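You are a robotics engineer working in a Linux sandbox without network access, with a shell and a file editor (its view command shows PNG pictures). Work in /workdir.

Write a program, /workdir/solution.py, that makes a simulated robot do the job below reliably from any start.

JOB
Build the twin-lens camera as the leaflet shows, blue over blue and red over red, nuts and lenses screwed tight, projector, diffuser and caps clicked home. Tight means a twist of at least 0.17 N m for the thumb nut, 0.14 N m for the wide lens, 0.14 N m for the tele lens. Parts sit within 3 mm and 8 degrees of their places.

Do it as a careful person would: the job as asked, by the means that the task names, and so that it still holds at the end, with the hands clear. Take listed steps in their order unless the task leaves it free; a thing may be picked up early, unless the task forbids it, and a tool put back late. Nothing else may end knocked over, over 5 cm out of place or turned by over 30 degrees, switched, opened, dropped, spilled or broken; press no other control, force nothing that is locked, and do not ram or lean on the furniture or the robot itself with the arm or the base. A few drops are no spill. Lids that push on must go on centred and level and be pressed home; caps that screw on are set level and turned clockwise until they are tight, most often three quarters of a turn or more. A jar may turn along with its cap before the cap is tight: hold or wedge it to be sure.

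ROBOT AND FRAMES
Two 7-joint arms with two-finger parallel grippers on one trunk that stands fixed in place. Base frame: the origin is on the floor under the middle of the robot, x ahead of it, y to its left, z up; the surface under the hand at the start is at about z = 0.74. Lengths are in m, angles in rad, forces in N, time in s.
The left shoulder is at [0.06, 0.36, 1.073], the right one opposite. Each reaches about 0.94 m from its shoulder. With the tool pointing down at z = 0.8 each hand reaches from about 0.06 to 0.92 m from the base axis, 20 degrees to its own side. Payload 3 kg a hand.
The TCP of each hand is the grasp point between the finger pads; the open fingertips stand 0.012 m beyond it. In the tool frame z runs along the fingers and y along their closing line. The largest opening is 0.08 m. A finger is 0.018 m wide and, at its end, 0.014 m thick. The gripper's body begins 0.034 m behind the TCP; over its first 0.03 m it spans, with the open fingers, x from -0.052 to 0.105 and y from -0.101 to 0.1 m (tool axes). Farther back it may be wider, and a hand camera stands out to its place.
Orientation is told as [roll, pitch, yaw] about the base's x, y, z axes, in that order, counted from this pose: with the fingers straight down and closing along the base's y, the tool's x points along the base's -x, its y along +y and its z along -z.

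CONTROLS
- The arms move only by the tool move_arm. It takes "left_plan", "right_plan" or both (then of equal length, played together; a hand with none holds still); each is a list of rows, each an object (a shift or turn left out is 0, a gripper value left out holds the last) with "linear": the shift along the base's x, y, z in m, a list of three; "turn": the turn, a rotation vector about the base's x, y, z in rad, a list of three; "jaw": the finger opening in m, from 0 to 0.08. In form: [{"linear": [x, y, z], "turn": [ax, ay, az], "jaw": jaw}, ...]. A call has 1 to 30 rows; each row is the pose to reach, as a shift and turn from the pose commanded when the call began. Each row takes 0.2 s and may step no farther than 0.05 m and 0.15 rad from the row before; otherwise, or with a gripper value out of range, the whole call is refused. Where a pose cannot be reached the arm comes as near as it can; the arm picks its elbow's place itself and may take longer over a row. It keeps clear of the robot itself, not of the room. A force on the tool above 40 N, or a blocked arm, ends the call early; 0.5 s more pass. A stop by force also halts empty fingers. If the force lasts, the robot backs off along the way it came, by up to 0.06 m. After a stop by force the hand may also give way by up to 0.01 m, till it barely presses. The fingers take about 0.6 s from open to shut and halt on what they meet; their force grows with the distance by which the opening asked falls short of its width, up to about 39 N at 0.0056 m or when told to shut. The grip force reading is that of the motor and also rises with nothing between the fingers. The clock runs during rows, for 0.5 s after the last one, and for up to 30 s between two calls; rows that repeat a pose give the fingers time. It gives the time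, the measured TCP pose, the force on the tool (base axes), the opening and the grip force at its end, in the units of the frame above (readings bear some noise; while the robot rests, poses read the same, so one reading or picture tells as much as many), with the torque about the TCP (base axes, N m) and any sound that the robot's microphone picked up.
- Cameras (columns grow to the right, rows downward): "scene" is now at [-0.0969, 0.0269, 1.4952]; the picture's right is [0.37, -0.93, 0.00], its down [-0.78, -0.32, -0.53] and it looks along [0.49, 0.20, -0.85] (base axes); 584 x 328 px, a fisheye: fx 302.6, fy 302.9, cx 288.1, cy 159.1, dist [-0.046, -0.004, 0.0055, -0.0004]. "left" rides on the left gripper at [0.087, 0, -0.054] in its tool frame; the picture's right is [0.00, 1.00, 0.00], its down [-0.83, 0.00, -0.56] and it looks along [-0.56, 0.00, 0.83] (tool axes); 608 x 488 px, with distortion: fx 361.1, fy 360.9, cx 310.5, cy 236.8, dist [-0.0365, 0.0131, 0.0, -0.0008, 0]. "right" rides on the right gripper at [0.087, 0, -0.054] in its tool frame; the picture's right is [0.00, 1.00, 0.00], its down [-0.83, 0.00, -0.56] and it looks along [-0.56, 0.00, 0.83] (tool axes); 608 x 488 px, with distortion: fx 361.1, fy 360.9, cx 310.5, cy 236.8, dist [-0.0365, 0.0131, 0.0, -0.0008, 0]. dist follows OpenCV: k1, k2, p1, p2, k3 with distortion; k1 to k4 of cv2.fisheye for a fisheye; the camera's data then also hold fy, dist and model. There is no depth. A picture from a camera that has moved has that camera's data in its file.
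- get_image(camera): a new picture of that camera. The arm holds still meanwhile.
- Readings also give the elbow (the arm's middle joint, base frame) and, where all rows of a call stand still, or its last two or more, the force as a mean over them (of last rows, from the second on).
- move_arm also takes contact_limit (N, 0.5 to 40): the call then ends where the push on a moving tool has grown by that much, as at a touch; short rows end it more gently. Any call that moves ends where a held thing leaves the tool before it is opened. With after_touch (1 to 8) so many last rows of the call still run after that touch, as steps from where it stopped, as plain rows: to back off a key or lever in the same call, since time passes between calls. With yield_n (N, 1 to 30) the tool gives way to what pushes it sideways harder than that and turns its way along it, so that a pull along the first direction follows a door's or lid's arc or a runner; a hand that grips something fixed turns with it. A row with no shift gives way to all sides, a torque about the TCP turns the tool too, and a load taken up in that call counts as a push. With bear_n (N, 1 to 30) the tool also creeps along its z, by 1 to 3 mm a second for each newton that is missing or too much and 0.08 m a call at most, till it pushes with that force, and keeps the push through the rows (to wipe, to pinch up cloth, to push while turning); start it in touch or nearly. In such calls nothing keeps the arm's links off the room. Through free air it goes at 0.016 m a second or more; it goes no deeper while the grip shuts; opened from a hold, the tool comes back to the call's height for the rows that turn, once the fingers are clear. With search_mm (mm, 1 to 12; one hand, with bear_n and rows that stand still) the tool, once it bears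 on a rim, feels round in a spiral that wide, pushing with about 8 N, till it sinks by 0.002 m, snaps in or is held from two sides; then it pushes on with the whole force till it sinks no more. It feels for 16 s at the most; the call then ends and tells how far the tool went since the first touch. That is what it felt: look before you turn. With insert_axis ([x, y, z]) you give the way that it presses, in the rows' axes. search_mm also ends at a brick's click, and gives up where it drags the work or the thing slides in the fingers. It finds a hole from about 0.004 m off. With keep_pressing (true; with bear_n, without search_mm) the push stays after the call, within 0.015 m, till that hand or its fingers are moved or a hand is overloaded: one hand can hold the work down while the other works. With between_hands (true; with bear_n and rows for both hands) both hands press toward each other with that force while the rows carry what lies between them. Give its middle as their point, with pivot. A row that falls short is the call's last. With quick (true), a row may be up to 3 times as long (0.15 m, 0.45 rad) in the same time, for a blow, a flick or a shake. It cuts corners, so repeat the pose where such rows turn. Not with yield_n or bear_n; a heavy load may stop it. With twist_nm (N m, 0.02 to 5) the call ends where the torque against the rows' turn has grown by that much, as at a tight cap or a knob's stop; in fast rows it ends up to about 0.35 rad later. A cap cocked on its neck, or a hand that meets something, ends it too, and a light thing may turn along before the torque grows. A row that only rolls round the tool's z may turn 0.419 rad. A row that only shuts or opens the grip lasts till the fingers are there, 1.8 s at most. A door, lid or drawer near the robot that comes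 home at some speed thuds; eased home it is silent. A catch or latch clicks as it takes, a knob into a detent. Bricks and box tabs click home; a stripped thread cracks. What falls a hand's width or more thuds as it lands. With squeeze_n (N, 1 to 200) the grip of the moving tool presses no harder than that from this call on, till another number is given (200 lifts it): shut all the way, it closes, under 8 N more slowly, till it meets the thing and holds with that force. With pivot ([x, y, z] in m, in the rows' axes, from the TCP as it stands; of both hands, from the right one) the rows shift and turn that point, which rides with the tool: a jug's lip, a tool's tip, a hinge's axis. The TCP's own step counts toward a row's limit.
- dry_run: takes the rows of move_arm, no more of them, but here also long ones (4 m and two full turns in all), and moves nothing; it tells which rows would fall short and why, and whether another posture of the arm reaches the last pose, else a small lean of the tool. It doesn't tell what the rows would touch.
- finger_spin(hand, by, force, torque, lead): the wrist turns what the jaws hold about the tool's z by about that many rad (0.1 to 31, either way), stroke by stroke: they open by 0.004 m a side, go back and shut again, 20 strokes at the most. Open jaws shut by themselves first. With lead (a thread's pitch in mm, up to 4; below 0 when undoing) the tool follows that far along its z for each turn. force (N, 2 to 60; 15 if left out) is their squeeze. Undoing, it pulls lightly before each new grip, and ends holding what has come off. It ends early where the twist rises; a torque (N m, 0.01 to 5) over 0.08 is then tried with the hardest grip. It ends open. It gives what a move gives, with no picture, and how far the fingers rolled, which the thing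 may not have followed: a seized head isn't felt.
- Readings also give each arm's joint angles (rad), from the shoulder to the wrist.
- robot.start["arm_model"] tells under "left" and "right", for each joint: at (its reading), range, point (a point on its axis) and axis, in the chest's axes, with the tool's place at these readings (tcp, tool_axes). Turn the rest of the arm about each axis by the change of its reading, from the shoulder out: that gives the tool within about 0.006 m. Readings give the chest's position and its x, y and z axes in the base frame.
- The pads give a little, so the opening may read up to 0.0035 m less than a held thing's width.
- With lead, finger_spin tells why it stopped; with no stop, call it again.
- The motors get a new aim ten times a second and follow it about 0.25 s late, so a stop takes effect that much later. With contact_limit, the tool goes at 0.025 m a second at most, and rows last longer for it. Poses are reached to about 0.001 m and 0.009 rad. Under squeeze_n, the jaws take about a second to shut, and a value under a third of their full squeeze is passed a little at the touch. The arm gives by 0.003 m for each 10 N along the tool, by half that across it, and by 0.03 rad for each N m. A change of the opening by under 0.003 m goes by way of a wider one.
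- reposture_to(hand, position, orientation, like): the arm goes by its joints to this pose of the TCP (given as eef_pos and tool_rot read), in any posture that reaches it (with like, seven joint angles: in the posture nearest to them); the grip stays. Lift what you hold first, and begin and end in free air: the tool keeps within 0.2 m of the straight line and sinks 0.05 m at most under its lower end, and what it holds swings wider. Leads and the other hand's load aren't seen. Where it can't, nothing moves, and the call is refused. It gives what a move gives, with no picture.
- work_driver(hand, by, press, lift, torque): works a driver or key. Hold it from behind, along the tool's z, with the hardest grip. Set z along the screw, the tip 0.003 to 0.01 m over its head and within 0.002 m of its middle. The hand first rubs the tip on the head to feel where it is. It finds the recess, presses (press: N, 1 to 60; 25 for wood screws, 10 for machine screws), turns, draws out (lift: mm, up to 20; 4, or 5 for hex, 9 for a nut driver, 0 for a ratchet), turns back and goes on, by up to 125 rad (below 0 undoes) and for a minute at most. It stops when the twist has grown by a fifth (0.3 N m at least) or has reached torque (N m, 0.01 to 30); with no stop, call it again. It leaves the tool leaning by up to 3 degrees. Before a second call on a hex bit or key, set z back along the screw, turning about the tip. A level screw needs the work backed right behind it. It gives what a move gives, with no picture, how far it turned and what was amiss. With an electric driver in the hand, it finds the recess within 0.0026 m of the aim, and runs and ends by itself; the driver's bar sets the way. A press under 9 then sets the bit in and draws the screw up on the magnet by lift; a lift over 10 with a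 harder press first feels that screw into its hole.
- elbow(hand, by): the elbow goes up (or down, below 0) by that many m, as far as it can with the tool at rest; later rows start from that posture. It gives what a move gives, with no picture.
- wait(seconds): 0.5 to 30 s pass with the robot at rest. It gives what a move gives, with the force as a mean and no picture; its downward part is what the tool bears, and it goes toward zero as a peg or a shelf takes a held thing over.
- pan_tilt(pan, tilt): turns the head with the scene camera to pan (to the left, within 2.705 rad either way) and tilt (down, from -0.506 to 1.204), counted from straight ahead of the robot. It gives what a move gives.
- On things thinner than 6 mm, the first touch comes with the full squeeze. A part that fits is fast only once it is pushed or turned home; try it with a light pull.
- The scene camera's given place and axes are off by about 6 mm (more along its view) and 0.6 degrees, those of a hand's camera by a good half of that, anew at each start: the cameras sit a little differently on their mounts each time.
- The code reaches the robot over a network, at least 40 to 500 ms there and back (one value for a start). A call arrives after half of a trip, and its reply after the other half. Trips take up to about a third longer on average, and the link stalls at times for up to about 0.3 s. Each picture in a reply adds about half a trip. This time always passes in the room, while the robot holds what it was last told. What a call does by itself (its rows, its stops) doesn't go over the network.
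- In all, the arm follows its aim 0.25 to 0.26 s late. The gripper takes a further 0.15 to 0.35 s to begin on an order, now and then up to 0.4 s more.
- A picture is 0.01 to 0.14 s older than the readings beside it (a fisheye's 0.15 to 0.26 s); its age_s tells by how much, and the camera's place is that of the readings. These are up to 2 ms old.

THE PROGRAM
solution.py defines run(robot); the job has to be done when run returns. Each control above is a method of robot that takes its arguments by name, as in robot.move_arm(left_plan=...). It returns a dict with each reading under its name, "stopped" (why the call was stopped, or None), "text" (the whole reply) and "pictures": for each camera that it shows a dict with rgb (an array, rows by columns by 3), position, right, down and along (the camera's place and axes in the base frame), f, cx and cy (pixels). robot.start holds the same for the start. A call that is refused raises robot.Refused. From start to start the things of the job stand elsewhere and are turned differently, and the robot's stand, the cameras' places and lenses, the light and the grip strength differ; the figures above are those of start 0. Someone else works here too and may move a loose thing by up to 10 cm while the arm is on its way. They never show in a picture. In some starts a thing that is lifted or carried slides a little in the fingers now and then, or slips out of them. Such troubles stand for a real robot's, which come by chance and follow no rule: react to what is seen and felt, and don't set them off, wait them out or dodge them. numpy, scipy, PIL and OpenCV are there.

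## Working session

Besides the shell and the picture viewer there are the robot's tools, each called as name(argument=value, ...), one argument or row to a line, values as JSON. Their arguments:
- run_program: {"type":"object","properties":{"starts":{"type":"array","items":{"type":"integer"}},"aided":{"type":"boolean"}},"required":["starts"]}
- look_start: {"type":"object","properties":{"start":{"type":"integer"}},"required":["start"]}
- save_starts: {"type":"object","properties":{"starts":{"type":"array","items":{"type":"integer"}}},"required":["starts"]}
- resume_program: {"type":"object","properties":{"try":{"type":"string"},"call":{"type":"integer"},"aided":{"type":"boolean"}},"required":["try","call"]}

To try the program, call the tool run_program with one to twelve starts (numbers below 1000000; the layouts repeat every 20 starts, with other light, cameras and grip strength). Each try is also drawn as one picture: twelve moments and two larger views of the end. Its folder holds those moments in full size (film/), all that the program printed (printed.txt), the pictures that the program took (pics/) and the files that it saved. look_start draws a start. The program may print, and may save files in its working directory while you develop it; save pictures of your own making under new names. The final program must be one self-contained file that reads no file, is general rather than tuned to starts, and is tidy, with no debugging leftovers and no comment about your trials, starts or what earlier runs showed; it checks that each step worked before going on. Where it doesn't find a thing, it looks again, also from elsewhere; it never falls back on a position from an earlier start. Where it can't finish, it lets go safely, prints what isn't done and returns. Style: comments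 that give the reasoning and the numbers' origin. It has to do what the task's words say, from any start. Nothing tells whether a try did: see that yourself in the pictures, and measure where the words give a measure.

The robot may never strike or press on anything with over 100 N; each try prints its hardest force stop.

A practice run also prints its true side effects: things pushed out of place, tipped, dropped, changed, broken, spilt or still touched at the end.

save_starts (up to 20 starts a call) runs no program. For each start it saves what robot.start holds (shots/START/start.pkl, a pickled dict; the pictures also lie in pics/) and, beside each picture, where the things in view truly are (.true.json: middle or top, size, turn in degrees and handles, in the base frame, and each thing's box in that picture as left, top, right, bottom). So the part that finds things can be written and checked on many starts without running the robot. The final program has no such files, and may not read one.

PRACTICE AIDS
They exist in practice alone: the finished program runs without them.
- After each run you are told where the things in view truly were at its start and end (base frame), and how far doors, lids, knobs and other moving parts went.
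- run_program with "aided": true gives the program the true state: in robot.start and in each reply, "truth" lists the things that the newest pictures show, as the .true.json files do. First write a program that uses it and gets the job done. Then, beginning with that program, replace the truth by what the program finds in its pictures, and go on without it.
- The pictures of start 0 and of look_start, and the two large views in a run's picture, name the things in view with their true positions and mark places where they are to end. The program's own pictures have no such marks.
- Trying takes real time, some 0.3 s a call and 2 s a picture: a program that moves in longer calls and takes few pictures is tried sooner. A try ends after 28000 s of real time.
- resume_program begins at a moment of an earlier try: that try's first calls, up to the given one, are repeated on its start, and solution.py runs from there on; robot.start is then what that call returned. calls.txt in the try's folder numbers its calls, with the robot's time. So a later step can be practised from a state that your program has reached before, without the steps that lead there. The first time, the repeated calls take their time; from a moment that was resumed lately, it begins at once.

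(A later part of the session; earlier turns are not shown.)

View /tmp/a.png

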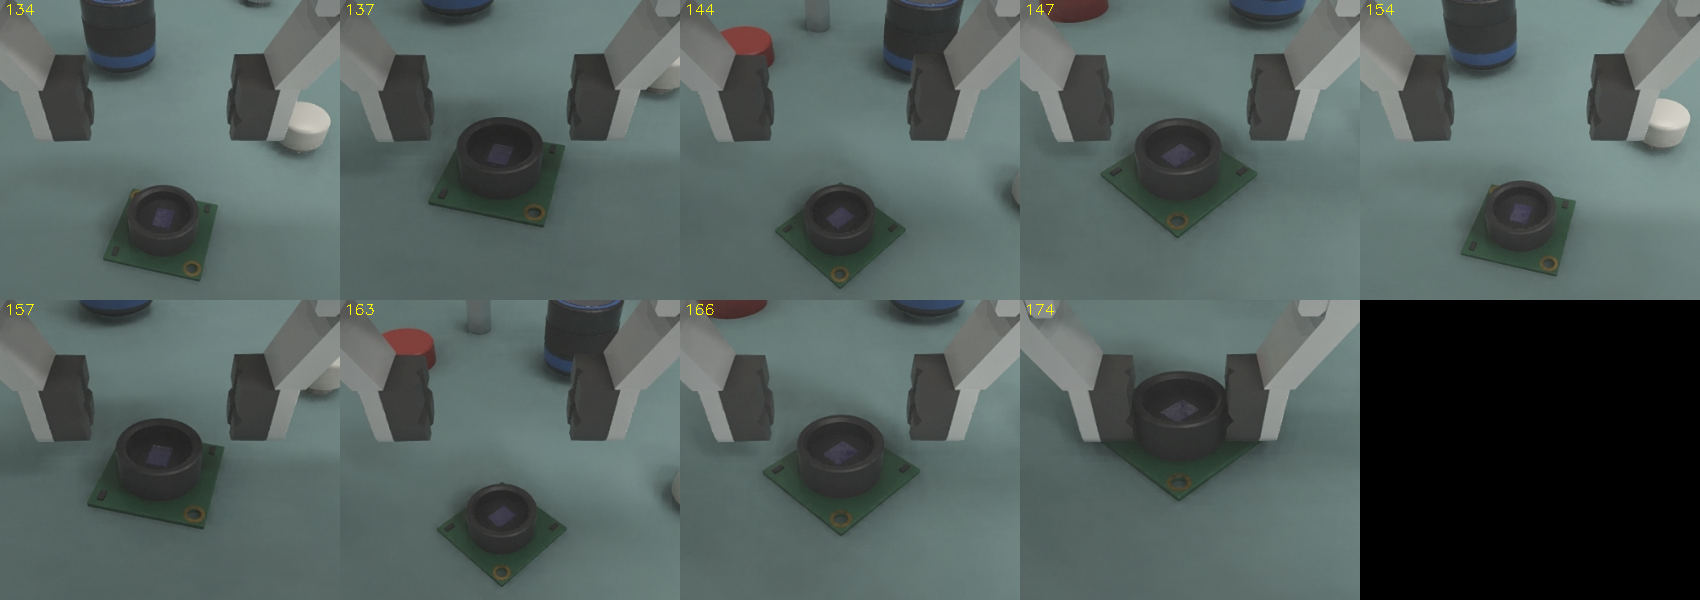

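```bash
cd /workdir; wc -l src/*; cat src/p0* src/p1*
```

```text
   36 src/p0_head.py
  191 src/p1_models.py
  302 src/p2_vision.py
  158 src/p3_find.py
  162 src/p4_arm.py
  255 src/p5_bench.py
  403 src/p6_job.py
 1507 total
"""Builds the twin-lens camera of the leaflet."""
from collections import namedtuple
from itertools import chain, islice

import cv2
import numpy as np
from scipy.spatial import cKDTree
from scipy.spatial.transform import Rotation

MM = 0.001
UP = np.array([0.0, 0.0, 1.0])


def spin(vector):
    return Rotation.from_rotvec(vector).as_matrix()


def rz(angle):
    return spin(UP * angle)


def turn_between(start, end):
    return Rotation.from_matrix(end @ start.T).as_rotvec()


def wrap(angle, period=2 * np.pi):
    return (angle + period / 2) % period - period / 2


def flat(vector):
    return float(np.hypot(vector[0], vector[1]))


def grid(*axes):
    return np.stack(np.meshgrid(*axes, indexing="ij"), -1).reshape(-1, len(axes))


# ---------------------------------------------------------------- the parts

# Colours that a pixel can be tested for. HOLE is a spot darker than all around it, PLAIN is
# light without such a spot. Polished walls mirror the table, so they may have ANY colour.
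TABLE, DARK, LIGHT, GOLD, PURPLE, BLUE, RED, GREEN, HOLE, PLAIN, ANY = range(11)

Solid = namedtuple("Solid", "centre low high radius bore half top wall")


def tube(radius, low, high, top, wall=None, bore=0, at=(0, 0)):
    return Solid(np.array(at) * MM, low * MM, high * MM, radius * MM, bore * MM, None,
                 top, top if wall is None else wall)


def box(half, low, high, top, wall=None, at=(0, 0)):
    return Solid(np.array(at) * MM, low * MM, high * MM, None, None, np.array(half) * MM,
                 top, top if wall is None else wall)


def spot(radius, level, colour, bore=0, at=(0, 0)):
    """A flat mark: a tube just high enough to be seen on the face that bears it."""
    return tube(radius, level, level + 0.02, colour, bore=bore, at=at)


# Sizes in mm, measured in close-up pictures, from the middle of each part's foot. On the base
# and the plate x runs from blue to red.
EYE_X, STUD_X, PIN_XY = 50, 98, 15
MODELS = {
    "base": [box((112.3, 35.5), 0, 18, LIGHT, ANY), tube(12.8, 18, 26, DARK, bore=8.8),
             box((22, 4.5), 18, 18.02, BLUE, at=(-EYE_X, -29.5)),
             box((22, 4.5), 18, 18.02, RED, at=(EYE_X, -29.5))]
    + [tube(2.9, 18, 62.3, ANY, at=(side * STUD_X, 0)) for side in (-1, 1)]
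    + [tube(2.9, 18, 21.7, GOLD, at=at + (side * EYE_X, 0))
       for side in (-1, 1) for at in grid((-PIN_XY, PIN_XY), (-PIN_XY, PIN_XY))]
    + [tube(1.5, 21.7, 29, ANY, at=(side * EYE_X + pin, pin))
       for side in (-1, 1) for pin in (-PIN_XY, PIN_XY)],
    "board": [box((18.8, 18.8), 0, 2.2, GREEN), tube(13.3, 2.2, 14, DARK)]
    + [spot(3.4, 2.2, GOLD, 2.1, (side * PIN_XY, side * PIN_XY)) for side in (-1, 1)],
    "filter": [tube(9.7, 0.5, 14, GOLD, bore=8), tube(8, 0, 8.4, ANY)],
    "baffle": [tube(16.6, 0.5, 23, DARK, bore=14.5)],
    "projector": [tube(7.3, 0, 7.5, ANY), tube(10.7, 7.5, 27, PURPLE), spot(4, 27, ANY)],
    "spacer": [tube(7.7, 0, 30, LIGHT, ANY), spot(4.5, 30, HOLE)],
    "plate": [box((110.8, 23.7), 0, 6.2, DARK), spot(8.8, 6.2, ANY)]
    + [spot(3.9, 6.2, ANY, at=(side * STUD_X, 0)) for side in (-1, 1)]
    + [tube(18.2, 6.2, 10, BLUE, bore=13.6, at=(-EYE_X, 0)), spot(13.6, 6.2, ANY, at=(-EYE_X, 0)),
       tube(14.3, 6.2, 10, RED, bore=9.7, at=(EYE_X, 0)), spot(9.7, 6.2, ANY, at=(EYE_X, 0))],
    "nut": [tube(6, 0, 4.2, ANY), tube(11.8, 4.2, 14, LIGHT, ANY), spot(3.4, 14, HOLE)],
    "diffuser": [tube(5, 0, 6.4, ANY), tube(11.8, 6.4, 16.2, LIGHT), spot(4, 16.2, PLAIN)],
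    "wide": [tube(12, 0, 6.8, ANY), tube(19.9, 6.8, 13, BLUE), tube(19.9, 13, 39.3, DARK),
             tube(18.2, 39.3, 40.3, BLUE, DARK), spot(16, 40.3, ANY)],
    "tele": [tube(8, 0, 6.8, ANY), tube(15.8, 6.8, 13.3, RED), tube(15.8, 13.3, 58.4, DARK),
             tube(13.9, 58.4, 60.2, RED, DARK), spot(11.6, 60.2, ANY)],
    "blue cap": [tube(23, 0, 11.7, BLUE)],
    "red cap": [tube(18.4, 0, 11.7, RED)],
}
# The plate waits on two rails.
PLATE_REST = 14
RAILS = [box((6, 35), 0, PLATE_REST, ANY, at=(side * 75, 0)) for side in (-1, 1)]


class Thing:
    """A model with its place: the middle of its foot and its axes."""

    def __init__(self, kind, position, axes=np.eye(3), solids=None):
        self.kind, self.position, self.axes = kind, np.array(position, float), axes
        self.solids = solids or MODELS[kind]
        self.height = max(solid.high for solid in self.solids)
        self.radius = max(solid.radius or flat(solid.half) for solid in self.solids)

    @property
    def yaw(self):
        return np.arctan2(self.axes[1, 0], self.axes[0, 0])

    @property
    def tilt(self):
        return np.arccos(np.clip(self.axes[2, 2], -1, 1))

    def point(self, local):
        return self.position + np.asarray(local) @ self.axes.T

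    def local(self, point):
        return (point - self.position) @ self.axes

    def moved(self, shift, turn=(0, 0, 0)):
        return Thing(self.kind, self.position + shift, spin(turn) @ self.axes, self.solids)

    def within(self, frame):
        """The thing as seen from another thing's place and axes."""
        return Thing(self.kind, frame.local(self.position), frame.axes.T @ self.axes, self.solids)

    def on(self, frame):
        """The reverse of within. The axes are squared anew, or their rounding would compound."""
        axes = Rotation.from_matrix(frame.axes @ self.axes).as_matrix()
        return Thing(self.kind, frame.point(self.position), axes, self.solids)

    def gaps(self, points):
        """For each solid, how far the nearest of the points is from it; negative inside."""
        local, gaps = self.local(points), []
        for solid in self.solids:
            aside = local[:, :2] - solid.centre
            aside = (np.hypot(*aside.T) - solid.radius if solid.radius
                     else (abs(aside) - solid.half).max(1))
            beyond = np.maximum(solid.low - local[:, 2], local[:, 2] - solid.high)
            gaps.append(np.maximum(aside, beyond).min(initial=1))
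        return np.array(gaps)

    def corners(self):
        """The corners of a box round the thing."""
        half = np.max([abs(s.centre) + (s.radius or s.half) for s in self.solids], 0)
        low = min(solid.low for solid in self.solids)
        return self.point(grid((-half[0], half[0]), (-half[1], half[1]), (low, self.height)))

    def cast(self, origin, rays):
        """Where each ray first meets the thing (in ray lengths), and the colour there."""
        origin, rays = self.local(origin), rays @ self.axes + 1e-12
        depth, colour = np.full(len(rays), np.inf), np.full(len(rays), TABLE)
        for solid in self.solids:
            start = origin[:2] - solid.centre
            faces = np.sort((np.array([solid.low, solid.high]) - origin[2]) / rays[:, 2:], 1)
            if solid.radius:
                enter, leave = through_circle(start, rays[:, :2], solid.radius)
            else:
                near, far = (-solid.half - start) / rays[:, :2], (solid.half - start) / rays[:, :2]
                enter, leave = np.minimum(near, far).max(1), np.maximum(near, far).min(1)
            hit = np.maximum(enter, faces[:, 0])
            if solid.bore:
                enter, inner_wall = through_circle(start, rays[:, :2], solid.bore)
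                hit = np.where((enter < hit) & (hit < inner_wall), inner_wall, hit)
            first = (hit > 0) & (hit < np.minimum(leave, faces[:, 1])) & (hit < depth)
            depth[first] = hit[first]
            colour[first] = np.where(hit == faces[:, 0], solid.top, solid.wall)[first]
        return depth, colour

    def edges(self, eye):
        """Points 2 mm apart on all rims and outlines as seen from eye, with their tangents."""
        eye, lines = self.local(eye), []

        def line(start, end):
            count = int(np.linalg.norm(end - start) / (2 * MM))
            if count:
                along = (np.arange(count)[:, None] + 0.5) / count
                lines.append(np.c_[start + along * (end - start), np.tile(end - start, (count, 1))])

        for solid in self.solids:
            foot, head = (np.r_[solid.centre, level] for level in (solid.low, solid.high))
            ends = (head, foot) if solid.high - solid.low > 0.1 * MM else (head,)
            if solid.radius:
                for end, radius in [(e, solid.radius) for e in ends] + [(head, solid.bore)]:
                    angle = np.linspace(0, 2 * np.pi, int(np.pi * radius / MM), endpoint=False)
                    out = np.c_[np.cos(angle), np.sin(angle), 0 * angle]
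                    lines.append(np.c_[end + radius * out, np.cross(UP, out)])
                to_eye = eye - foot
                graze = np.arccos(min(1, solid.radius / max(flat(to_eye), MM)))
                for angle in np.arctan2(to_eye[1], to_eye[0]) + np.array([-graze, graze]):
                    out = solid.radius * rz(angle)[:, 0]
                    line(foot + out, head + out)
            else:
                ring = np.c_[solid.half * [[-1, -1], [1, -1], [1, 1], [-1, 1]], np.zeros(4)]
                for k in range(4):
                    for end in ends:
                        line(end + ring[k - 1], end + ring[k])
        lines = np.vstack(lines)
        tangents = lines[:, 3:] / np.linalg.norm(lines[:, 3:], axis=1, keepdims=True)
        return self.point(lines[:, :3]), tangents @ self.axes.T


def through_circle(start, steps, radius):
    """Where flat rays enter and leave a circle round the origin; a miss gives an empty span."""
    a, b = (steps ** 2).sum(1), steps @ start
    root = np.sqrt(np.maximum(b * b - a * (start @ start - radius ** 2), 0))
    return (-b - root) / a, (-b + root) / a


def merged(things):
    """One thing made of several that stand square on the first."""
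    solids = []
    for thing in things:
        x, y, z = things[0].local(thing.position)
        solids += [s._replace(centre=s.centre + (x, y), low=s.low + z, high=s.high + z)
                   for s in thing.solids]
    return Thing(things[0].kind, things[0].position, things[0].axes, solids)


def fingers(position, axes, opening):
    """The two fingers, a little oversize, as a thing in the tool's axes."""
    inner = opening / 2 / MM
    solids = [box((10, 8), -9, 13, ANY, at=(0, side * (inner + 7.5))) for side in (-1, 1)]
    solids += [box((13, 13), -60, -5, ANY, at=(0, side * (inner + 16))) for side in (-1, 1)]
    return Thing("fingers", position, axes, solids)
```

```bash
cd /workdir; cat src/p2* src/p3*
```

```text
# ---------------------------------------------------------------- seeing

def camera_axes(picture):
    axes = np.transpose([picture["right"], picture["down"], picture["along"]])
    return Rotation.from_matrix(axes).as_matrix()


class View:
    """A hand camera's picture, with its colour masks and the fingers that stand in it."""

    def __init__(self, picture, hand, mount, table_tint=None):
        self.hand, self.told_axes = hand, camera_axes(picture)
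        self.focal = np.array([picture["f"], picture["fy"]])
        self.centre = np.array([picture["cx"], picture["cy"]])
        self.dist = np.array(picture["dist"], float)
        self.rgb = picture["rgb"].astype(np.float32)
        self.size = np.array(self.rgb.shape[1::-1])
        self.tint, self.masks = colour_masks(self.rgb, table_tint)
        self.remount(mount)

    def remount(self, mount):
        """Places the camera by its offset from the TCP and a small turn, in its own axes."""
        self.position = self.hand.position + self.told_axes @ mount[:3]
        self.axes = self.told_axes @ spin(mount[3:])

    def project(self, points):
        seen = (points - self.position) @ self.axes
        # Clipped well outside the picture, where the lens formula would fold back.
        xy = np.clip(seen[..., :2] / np.maximum(seen[..., 2:], MM), -1.5, 1.5)
        x, y, r2 = xy[..., 0], xy[..., 1], (xy ** 2).sum(-1)
        k1, k2, p1, p2, k3 = self.dist
        gain = 1 + r2 * (k1 + r2 * (k2 + r2 * k3))
        bent = np.stack([x * gain + 2 * p1 * x * y + p2 * (r2 + 2 * x * x),
                         y * gain + 2 * p2 * x * y + p1 * (r2 + 2 * y * y)], -1)
        return bent * self.focal + self.centre

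    def rays(self, pixels):
        bent = (np.reshape(pixels, (-1, 1, 2)) - self.centre) / self.focal
        xy = cv2.undistortPoints(bent, np.eye(3), self.dist).reshape(-1, 2)
        return np.c_[xy, np.ones(len(xy))] @ self.axes.T

    def on_level(self, pixels, level):
        rays = self.rays(pixels)
        return self.position + rays * (level - self.position[2]) / np.minimum(rays[:, 2:], -1e-3)

    def inside(self, pixels, margin=1):
        return ((pixels >= margin) & (pixels <= self.size - 1 - margin)).all(-1)

    def cast(self, things, rays):
        """Depth, colour and index of the first thing on each ray; -1 where there is none."""
        depth, colour = np.full(len(rays), np.inf), np.full(len(rays), TABLE)
        index = np.full(len(rays), -1)
        for k, thing in enumerate(things):
            hit, shade = thing.cast(self.position, rays)
            first = hit < depth
            depth[first], colour[first], index[first] = hit[first], shade[first], k
        return depth, colour, index


def colour_masks(rgb, tint):
    """Sorts pixels by their colour relative to the teal table, which cancels the light's cast.

    Colours are log ratios. Relative to the table, (red/green, blue/green) is (0.22, 0) for grey,
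    (1.15, 0) red, (-0.2, 0.5) blue, (0.55, 0.6) purple, (0.36, -0.7) gold and (-0.24, -0.26)
    green; the limits lie between those. Dark and light overlap, for gloss and shadow.
    """
    log = np.log(cv2.GaussianBlur(rgb, (0, 0), 0.7) + 4)
    ratios, light = log[..., ::2] - log[..., 1:2], log.mean(2)
    if tint is None:
        # Of the large areas in view the table is the least red.
        tint = np.array([np.percentile(ratios[..., 0], 10), np.median(ratios[..., 1])])
        for _ in range(3):
            tint = np.median(ratios[np.linalg.norm(ratios - tint, axis=2) < 0.08], 0)
    red, blue = np.moveaxis(ratios - tint, 2, 0)
    teal = np.hypot(red, blue) < 0.05
    light -= np.median(light[teal] if teal.any() else light)
    grey = (red > 0.11) & (red < 0.45) & (abs(blue) < 0.2)
    # 25 px is wider than any part's bore looks from the nearest view.
    pit = cv2.morphologyEx(light, cv2.MORPH_BLACKHAT, np.ones((25, 25), np.uint8))
    masks = np.ones((ANY + 1,) + light.shape, bool)
    masks[TABLE] = (red > -0.12) & (red < 0.11) & (abs(blue) < 0.11) & (light > -1)
    masks[DARK] = grey & (light < -0.15) | (light < -0.6) & (red < 0.45) & (abs(blue) < 0.25)
    masks[LIGHT] = grey & (light > -0.35)
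    masks[GOLD] = (blue < -0.22) & (red > 0.08)
    masks[PURPLE] = (blue > 0.2) & (red > 0.3)
    masks[BLUE] = (blue > 0.2) & (red < 0.17)
    masks[RED] = (red > 0.5) & (abs(blue) < 0.25)
    masks[GREEN] = (blue < -0.1) & (red < 0.08)
    masks[HOLE] = pit > 0.2
    masks[PLAIN] = masks[LIGHT] & (pit < 0.12)
    return tint, masks


def stencil(view, thing, others, halo):
    """Points on the thing that the view should show, with their colours.

    With halo, also points in a band of 2 to 5 mm round its outline, which should show the table.
    """
    outline = view.project(thing.corners())
    per_mm = view.focal[0] * MM / max((thing.position - view.position) @ view.axes[:, 2], 0.05)
    low = np.maximum(outline.min(0) - 6 * per_mm, 1)
    high = np.minimum(outline.max(0) + 6 * per_mm, view.size - 2)
    if (high - low).min() < 4:
        return np.zeros((0, 3)), np.zeros(0, int)
    step = max(1, np.sqrt((high - low).prod() / 3000))
    columns, rows = (np.arange(a, b, step) for a, b in zip(low, high))
    rays = view.rays(grid(columns, rows))
    depth, colour, index = view.cast([thing, view.hand] + others, rays)
    keep = (index == 0) & (colour != ANY)
    if halo:
        empty = (index < 0).reshape(len(columns), -1).astype(np.uint8)
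        away = cv2.distanceTransform(empty, cv2.DIST_L2, 3).ravel() * step / per_mm
        own = (index != 0).reshape(len(columns), -1).astype(np.uint8)
        near = cv2.distanceTransform(own, cv2.DIST_L2, 3).ravel() * step / per_mm
        band = (away > 2) & (near < 5 + step / per_mm)
        depth[band] = (thing.position - view.position) @ view.axes[:, 2]
        keep |= band
    return view.position + rays[keep] * depth[keep, None], colour[keep]


def agreement(view, points, colours):
    """How well stencils (one for each leading index) fit: 1 is perfect.

    Each colour counts alike, so a thin ring or a small hole weighs as much as a large wall.
    """
    pixels = np.clip(np.rint(view.project(points)).astype(int), 0, view.size - 1)
    hits = view.masks[colours, pixels[..., 1], pixels[..., 0]]
    shares = [hits[..., colours == c].mean(-1) for c in set(colours) if (colours == c).sum() > 3]
    return np.prod(shares, 0) ** (1 / len(shares)) if shares else np.zeros(points.shape[:-2])


def match(view, thing, others=(), halo=False):
    return float(agreement(view, *stencil(view, thing, list(others), halo)))


def slide(view, thing, reach, turns=(0,), others=(), halo=True):
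    """The thing at the level shift (within reach) and turn where its colours fit best."""
    points, colours = stencil(view, thing, list(others), halo)
    if not len(points):
        return thing
    # 80 points of each colour are enough to rank the places.
    few = np.concatenate([np.flatnonzero(colours == c)[::1 + (colours == c).sum() // 80]
                          for c in set(colours)])
    points, colours = points[few] - thing.position, colours[few]
    steps = np.linspace(-reach, reach, 1 + 2 * max(5, int(reach / (4 * MM))))
    shifts = grid(steps, steps, [0])
    scores = np.array([agreement(view, (thing.position + shifts)[:, None] + points @ rz(turn).T,
                                 colours) for turn in turns])
    best = scores >= scores.max() - 0.01
    k = np.argmax(best.sum(1))
    return thing.moved(shifts[best[k]].mean(0), UP * turns[k])


Edges = namedtuple("Edges", "points normals pixels expected")


def borders(view, things, others, margin):
    """Points on the things' visible colour borders, with their pixels and normals."""
    points, tangents = map(np.vstack, zip(*(thing.edges(view.position) for thing in things)))
    pixels = view.project(points)
    along = view.project(points + tangents * 0.1 * MM) - pixels
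    normals = along[:, ::-1] * (1, -1) / (np.linalg.norm(along, axis=1, keepdims=True) + 1e-9)
    keep = view.inside(pixels, margin)
    points, pixels, normals = points[keep], pixels[keep], normals[keep]
    if not len(points):
        return points, pixels, normals
    scene = [view.hand, *things, *others]
    # A point is hidden by anything more than 0.5% nearer the camera, or next to a finger.
    visible = view.cast(scene, points - view.position)[0] > 0.995
    (_, colour_a, index_a), (_, colour_b, index_b) = (
        view.cast(scene, view.rays(pixels + side * normals)) for side in (-1, 1))
    keep = visible & (colour_a != colour_b) & (index_a != 0) & (index_b != 0)
    keep &= (colour_a != PLAIN) & (colour_b != PLAIN)
    return points[keep], pixels[keep], normals[keep]


def find_edges(view, things, others, width):
    """Pairs the things' borders with the nearest strong edges in the picture."""
    points, pixels, normals = borders(view, things, others, width + 2)
    if not len(points):
        return Edges(points, normals, pixels, 0)
    offsets = np.arange(-width - 1, width + 1.1, 0.25)
    across = (pixels[:, None] + normals[:, None] * offsets[:, None]).astype(np.float32)
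    profile = cv2.remap(view.rgb, across[..., 0], across[..., 1], cv2.INTER_LINEAR)
    profile = cv2.GaussianBlur(profile, (9, 1), 2, borderType=cv2.BORDER_REPLICATE)
    slope, offsets = np.linalg.norm(profile[:, 4:] - profile[:, :-4], axis=2), offsets[2:-2]
    peaks = (slope[:, 1:-1] >= slope[:, :-2]) & (slope[:, 1:-1] >= slope[:, 2:])
    appeal = slope[:, 1:-1] * peaks * np.exp(-0.5 * (offsets[1:-1] / width) ** 2)
    row, peak = np.arange(len(points)), appeal.argmax(1) + 1
    before, top, after = (slope[row, peak + k] for k in (-1, 0, 1))
    offset = offsets[peak] + 0.125 * (after - before) / np.maximum(2 * top - before - after, 1e-3)
    # Grain alone gives slopes of up to 4 grey levels a pixel.
    keep = (appeal.max(1) > 0) & (top > 5)
    found = pixels + normals * offset[:, None]
    return Edges(points[keep], normals[keep], found[keep], len(points))


def solve(residuals, spread, start):
    """Robust Gauss-Newton on pixel residuals; spread is each unknown's prior deviation."""
    free, x = np.flatnonzero(spread), np.array(start, float)
    prior = np.diag(1 / np.asarray(spread, float)[free] ** 2)
    for scale in (2, 1, 0.5, 0.5):
        r = residuals(x)
        slopes = np.array([residuals(x + 1e-5 * np.eye(len(x))[k]) - r for k in free]) / 1e-5
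        weighted = slopes / (1 + (r / scale) ** 2)
        x[free] -= np.linalg.solve(weighted @ slopes.T + prior, weighted @ r + prior @ x[free])
    return x


def fit(view, things, spread, others=(), axes=np.eye(3), widths=(4, 2, 1.5)):
    """Moves things as one body onto the picture's edges.

    spread gives the prior deviation of three shifts and three turns along axes; 0 holds one
    fixed. Returns the moved things and the share of their edges that lie within a pixel.
    """
    origin, x, share = things[0].position, np.zeros(6), 0

    def placed(x):
        shift, turn = axes @ x[:3], axes @ x[3:]
        arms = [thing.position - origin for thing in things]
        return [t.moved(shift + spin(turn) @ arm - arm, turn) for t, arm in zip(things, arms)]

    for width in widths:
        edges = find_edges(view, placed(x), list(others), width)
        if len(edges.points) < 8:
            return placed(x), 0
        arms = (edges.points - origin - axes @ x[:3]) @ spin(axes @ x[3:])

        def residuals(x):
            points = origin + axes @ x[:3] + arms @ spin(axes @ x[3:]).T
            return ((view.project(points) - edges.pixels) * edges.normals).sum(1)

        x = solve(residuals, spread, x)
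        share = (abs(residuals(x)) < 1).sum() / edges.expected
    return placed(x), share


def rake(view, thing, spans, others, axes):
    """Tries every move within spans (three shifts, three turns along axes), 2.5 px apart, and
    gives the thing after the one that lays most of its borders on edges."""
    points, pixels, normals = borders(view, [thing], others, 2)
    if len(points) < 8:
        return thing
    few = slice(None, None, 1 + len(points) // 150)
    arms, pixels, normals = points[few] - thing.position, pixels[few], normals[few]

    def project(moves):
        turns = Rotation.from_rotvec(moves[:, 3:] @ axes.T).as_matrix().transpose(0, 2, 1)
        return view.project((thing.position + moves[:, :3] @ axes.T)[:, None] + arms @ turns)

    sweeps = np.percentile(abs(((project(np.diag(spans)) - pixels) * normals).sum(2)), 85, axis=1)
    shares = grid(*(np.arange(-n, n + 1) / max(n, 1) for n in np.minimum(sweeps // 2.5, 10)))
    smooth = cv2.GaussianBlur(view.rgb, (0, 0), 1)
    across, down = (cv2.Sobel(smooth, -1, *order) / 8 for order in ((1, 0), (0, 1)))
    tensor = np.stack([across * across, 2 * across * down, down * down], -1).sum(2)
    weights, scores = normals[:, [0, 0, 1]] * normals[:, [0, 1, 1]], []
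    for batch in np.array_split(shares, 1 + len(shares) // 2000):
        at = np.clip(np.rint(project(batch * spans)).astype(int), 0, view.size - 1)
        slope = np.sqrt(abs((tensor[at[..., 1], at[..., 0]] * weights).sum(2)))
        # A slope of 4 grey levels a pixel counts half; of equal moves the smaller wins.
        scores.append((slope / (slope + 4)).mean(1) - 0.01 * (batch ** 2).sum(1))
    move = shares[np.concatenate(scores).argmax()] * spans
    return thing.moved(axes @ move[:3], axes @ move[3:])


def pin_down(view, starts, spans, others=(), axes=np.eye(3)):
    """The best fit within spans of any of the starts, and the share of its edges that fit.

    A fit alone may lock on to a neighbouring edge once its start is 1.5 mm off.
    """
    starts = [starts[0]] + [rake(view, start, spans, others, axes) for start in starts]
    fits = [fit(view, [start], np.array(spans) / 3, others, axes, (3, 2, 1.5)) for start in starts]
    (thing,), share = max(fits, key=lambda found: found[1])
    return thing, share


def fit_mount(views, thing, mount, others=()):
    """Solves for the camera's mount and the thing's place together, from views all round it.

    An error of the mount turns with the hand while the thing stays put; that tells them apart.
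    """
    others, x = list(others), np.zeros(10)
    # The priors are the stated mount errors, then a wide one for x, y and yaw and 1 mm for z.
    spread = np.r_[[4 * MM] * 3, [0.006] * 3, 0.02, 0.02, MM, 0.1]
    loose = (5 * MM, 5 * MM, 3 * MM, 0.005, 0.005, 0.03)
    seen = [fit(v, [slide(v, thing, 10 * MM, (0,), others)], loose, others)[0][0] for v in views]
    for width in (2, 2, 1.5):
        edges = [find_edges(view, [t], others, width) for view, t in zip(views, seen)]
        local = [t.local(e.points) for t, e in zip(seen, edges)]

        def residuals(x):
            placed, rows = thing.moved(x[6:9], UP * x[9]), []
            for view, e, points in zip(views, edges, local):
                view.remount(mount + x[:6])
                rows.append(((view.project(placed.point(points)) - e.pixels) * e.normals).sum(1))
            return np.concatenate(rows)

        x = solve(residuals, spread, x)
        share = (abs(residuals(x)) < 1).sum() / max(1, sum(e.expected for e in edges))
        seen = [thing.moved(x[6:9], UP * x[9])] * len(views)
    return mount + x[:6], seen[0], share


# ---------------------------------------------------------------- finding

# For each small part, the colour of a blob that gives it away, the blob's height over the
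# table, and the least and greatest width that the blob may have (mm).
SEEDS = {"board": (GREEN, 2, 15, 50), "filter": (GOLD, 8, 10, 30), "baffle": (DARK, 12, 22, 55),
         "projector": (PURPLE, 17, 14, 38), "spacer": (HOLE, 30, 3, 13), "nut": (HOLE, 14, 3, 11),
         "diffuser": (LIGHT, 12, 16, 36), "wide": (DARK, 24, 28, 70), "tele": (DARK, 32, 26, 70),
         "blue cap": (BLUE, 7, 32, 60), "red cap": (RED, 7, 26, 50)}
# Whole parts in plain sight match at over 0.85; other things that are taken for them, under 0.7.
GOOD_MATCH = 0.72
# Parts that are not round, with the turn after which they look the same again.
KEYED = {"base": 2 * np.pi, "plate": 2 * np.pi, "board": np.pi}


def blobs(view, colour, level, least, most):
    """Where blobs of this colour and width (mm) would lie if they were at this level."""
    mask = view.masks[colour].astype(np.uint8)
    if colour == HOLE:
        mask &= cv2.blur(view.masks[LIGHT].astype(np.float32), (15, 15)) > 0.4
    elif colour == GREEN:
        # A board's barrel splits its green into corners, which are joined again here.
        mask = cv2.morphologyEx(mask, cv2.MORPH_OPEN, np.ones((3, 3), np.uint8))
        mask |= view.masks[DARK] & (cv2.dilate(mask, np.ones((9, 9), np.uint8)) > 0)
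    _, _, stats, centres = cv2.connectedComponentsWithStats(mask)
    if len(stats) < 2:
        return np.zeros((0, 3))
    places = view.on_level(centres[1:], level)
    distance = (places - view.position) @ view.axes[:, 2]
    width = np.sqrt(stats[1:, cv2.CC_STAT_AREA] * 4 / np.pi) * distance / view.focal[0] / MM
    return places[(width > least) & (width < most) & (distance < 0.6)]


def in_sight(view, thing, others=()):
    """The share of the thing's outline that is in the picture and hidden by nothing else."""
    points = thing.edges(view.position)[0][::3]
    hidden = view.cast([view.hand, *others], points - view.position)[0] < 0.995
    return float((view.inside(view.project(points), 2) & ~hidden).mean())


def spread_of(thing, shift=3 * MM, turn=0.05):
    """The prior for a thing that stands level at a known height."""
    return shift, shift, 0, 0, 0, turn if thing.kind in KEYED else 0


def locate(view, thing, reach, others=(), swing=0.1):
    """The thing fitted to the view, and its match.

    It is looked for within reach (m) and swing (rad) of where it is thought to be.
    """
    others, turns = list(others), (0,)
    if thing.kind in KEYED:
        # Steps that move the thing's rim by about 2.5 mm, the smallest turns first.
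        turns = np.arange(0, swing, 2.5 * MM / thing.radius)
        turns = np.c_[turns, -turns].ravel()[1:]
    thing = slide(view, thing, reach, turns, others)
    (thing,), _ = fit(view, [thing], spread_of(thing), others)
    if thing.kind == "board":
        # Only the two gold rings tell a board from itself a quarter turn on.
        thing = max(thing, thing.moved(0, UP * np.pi / 2), key=lambda t: match(view, t, others))
    return thing, match(view, thing, others, halo=True)


def guesses(view, kind, table):
    """Rough places for a kind of part; base and plate bear blue and red 100 mm apart."""
    if kind in SEEDS:
        colour, level, least, most = SEEDS[kind]
        return [Thing(kind, [x, y, table]) for x, y, _ in
                blobs(view, colour, table + level * MM, least, most)]
    found = []
    level, aside = (18, 29.5) if kind == "base" else (9, 0)
    for foot in (0,) if kind == "base" else (PLATE_REST, 0):
        for blue in blobs(view, BLUE, table + (foot + level) * MM, 12, 40):
            for red in blobs(view, RED, table + (foot + level) * MM, 12, 40):
                if abs(flat(red - blue) - 2 * EYE_X * MM) < 8 * MM:
                    axes = rz(np.arctan2(*(red - blue)[1::-1]))
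                    middle = (red + blue) / 2 + axes @ [0, aside * MM, -level * MM]
                    found.append(Thing(kind, middle, axes))
    return found


def detect(view, kinds, table, others=()):
    """All things of these kinds that the view shows well, with their matches."""
    found, others = [], list(others)
    for kind in kinds:
        for guess in guesses(view, kind, table):
            if in_sight(view, guess, others) < 0.6 or match(view, guess, others, True) == 0 \
                    and kind in ("spacer", "nut"):
                continue
            reach, swing = (12 * MM, np.pi / 2) if kind == "board" else (7 * MM, 0.03)
            thing, score = locate(view, guess, reach, others, swing)
            if score > GOOD_MATCH and in_sight(view, thing, others) > 0.7:
                found.append((score, thing))
    return found


def footprint_gap(thing, points):
    """How far points lie, seen from above, outside the thing; negative inside."""
    local, solid = thing.local(np.atleast_2d(points))[:, :2], thing.solids[0]
    if solid.half is None:
        return np.linalg.norm(local, axis=1) - thing.radius
    return (abs(local) - solid.half).max(1)


def elect(sightings, wanted):
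    """Picks the things that most and best sightings agree on; wanted lists a kind for each."""
    def support(thing):
        return sum(score - 0.65 for score, other in sightings if other.kind == thing.kind
                   and np.linalg.norm(other.position - thing.position) < 12 * MM)

    chosen, wanted = [], list(wanted)
    for _, thing in sorted(sightings, key=lambda s: (s[1].kind in SEEDS, -support(s[1]), -s[0])):
        if thing.kind in wanted and all(footprint_gap(c, thing.position) > 3 * MM for c in chosen):
            wanted.remove(thing.kind)
            chosen.append(thing)
    return chosen


class Ground:
    """A plan of the table in cells of 4 mm: where bare table has been seen."""

    CELL = 4 * MM

    def __init__(self, level):
        self.xs, self.ys = np.arange(0.1, 1.05, self.CELL), np.arange(-0.75, 0.95, self.CELL)
        self.cells = grid(self.xs, self.ys, [level]).reshape(len(self.xs), -1, 3)
        self.bare = np.zeros(self.cells.shape[:2], bool)
        self.seen = self.bare.copy()

    def add(self, view):
        pixels = np.rint(view.project(self.cells)).astype(int)
        inside = view.inside(pixels) & ((self.cells - view.position) @ view.axes[:, 2] > 0)
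        bare = cv2.medianBlur(view.masks[TABLE].astype(np.uint8), 3) > 0
        self.seen |= inside
        self.bare[inside] |= bare[pixels[inside][:, 1], pixels[inside][:, 0]]

    def leaflet(self):
        """The middle and heading of the leaflet's lower edge, or None.

        That edge is 420 mm long, with bare table before it and beside it but none behind.
        """
        sign = np.where(self.bare, 1.0, -1.0) * self.seen
        steps = np.arange(-66, 67) * self.CELL
        offsets, best = grid(steps, steps, [0]), (0.7, None)
        for heading in np.radians(np.arange(-46, 47, 2)):
            depth, side, _ = abs(offsets @ rz(heading)).T
            behind = (offsets @ rz(heading))[:, 0] > 0
            zones = ((1, ~behind & (depth < 0.012) & (side < 0.21)),
                     (-1, behind & (depth < 0.012) & (side < 0.21)),
                     (-1, behind & (depth < 0.06) & (side < 0.21)),
                     (1, (depth < 0.016) & (side > 0.21) & (side < 0.24)))
            kernel = sum(want * zone / zone.sum() for want, zone in zones) / len(zones)
            score = cv2.filter2D(sign, -1, kernel.reshape(len(steps), -1),
                                 borderType=cv2.BORDER_CONSTANT)
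            if score.max() > best[0]:
                best = score.max(), (self.cells.reshape(-1, 3)[score.argmax()], heading)
        return best[1]
```

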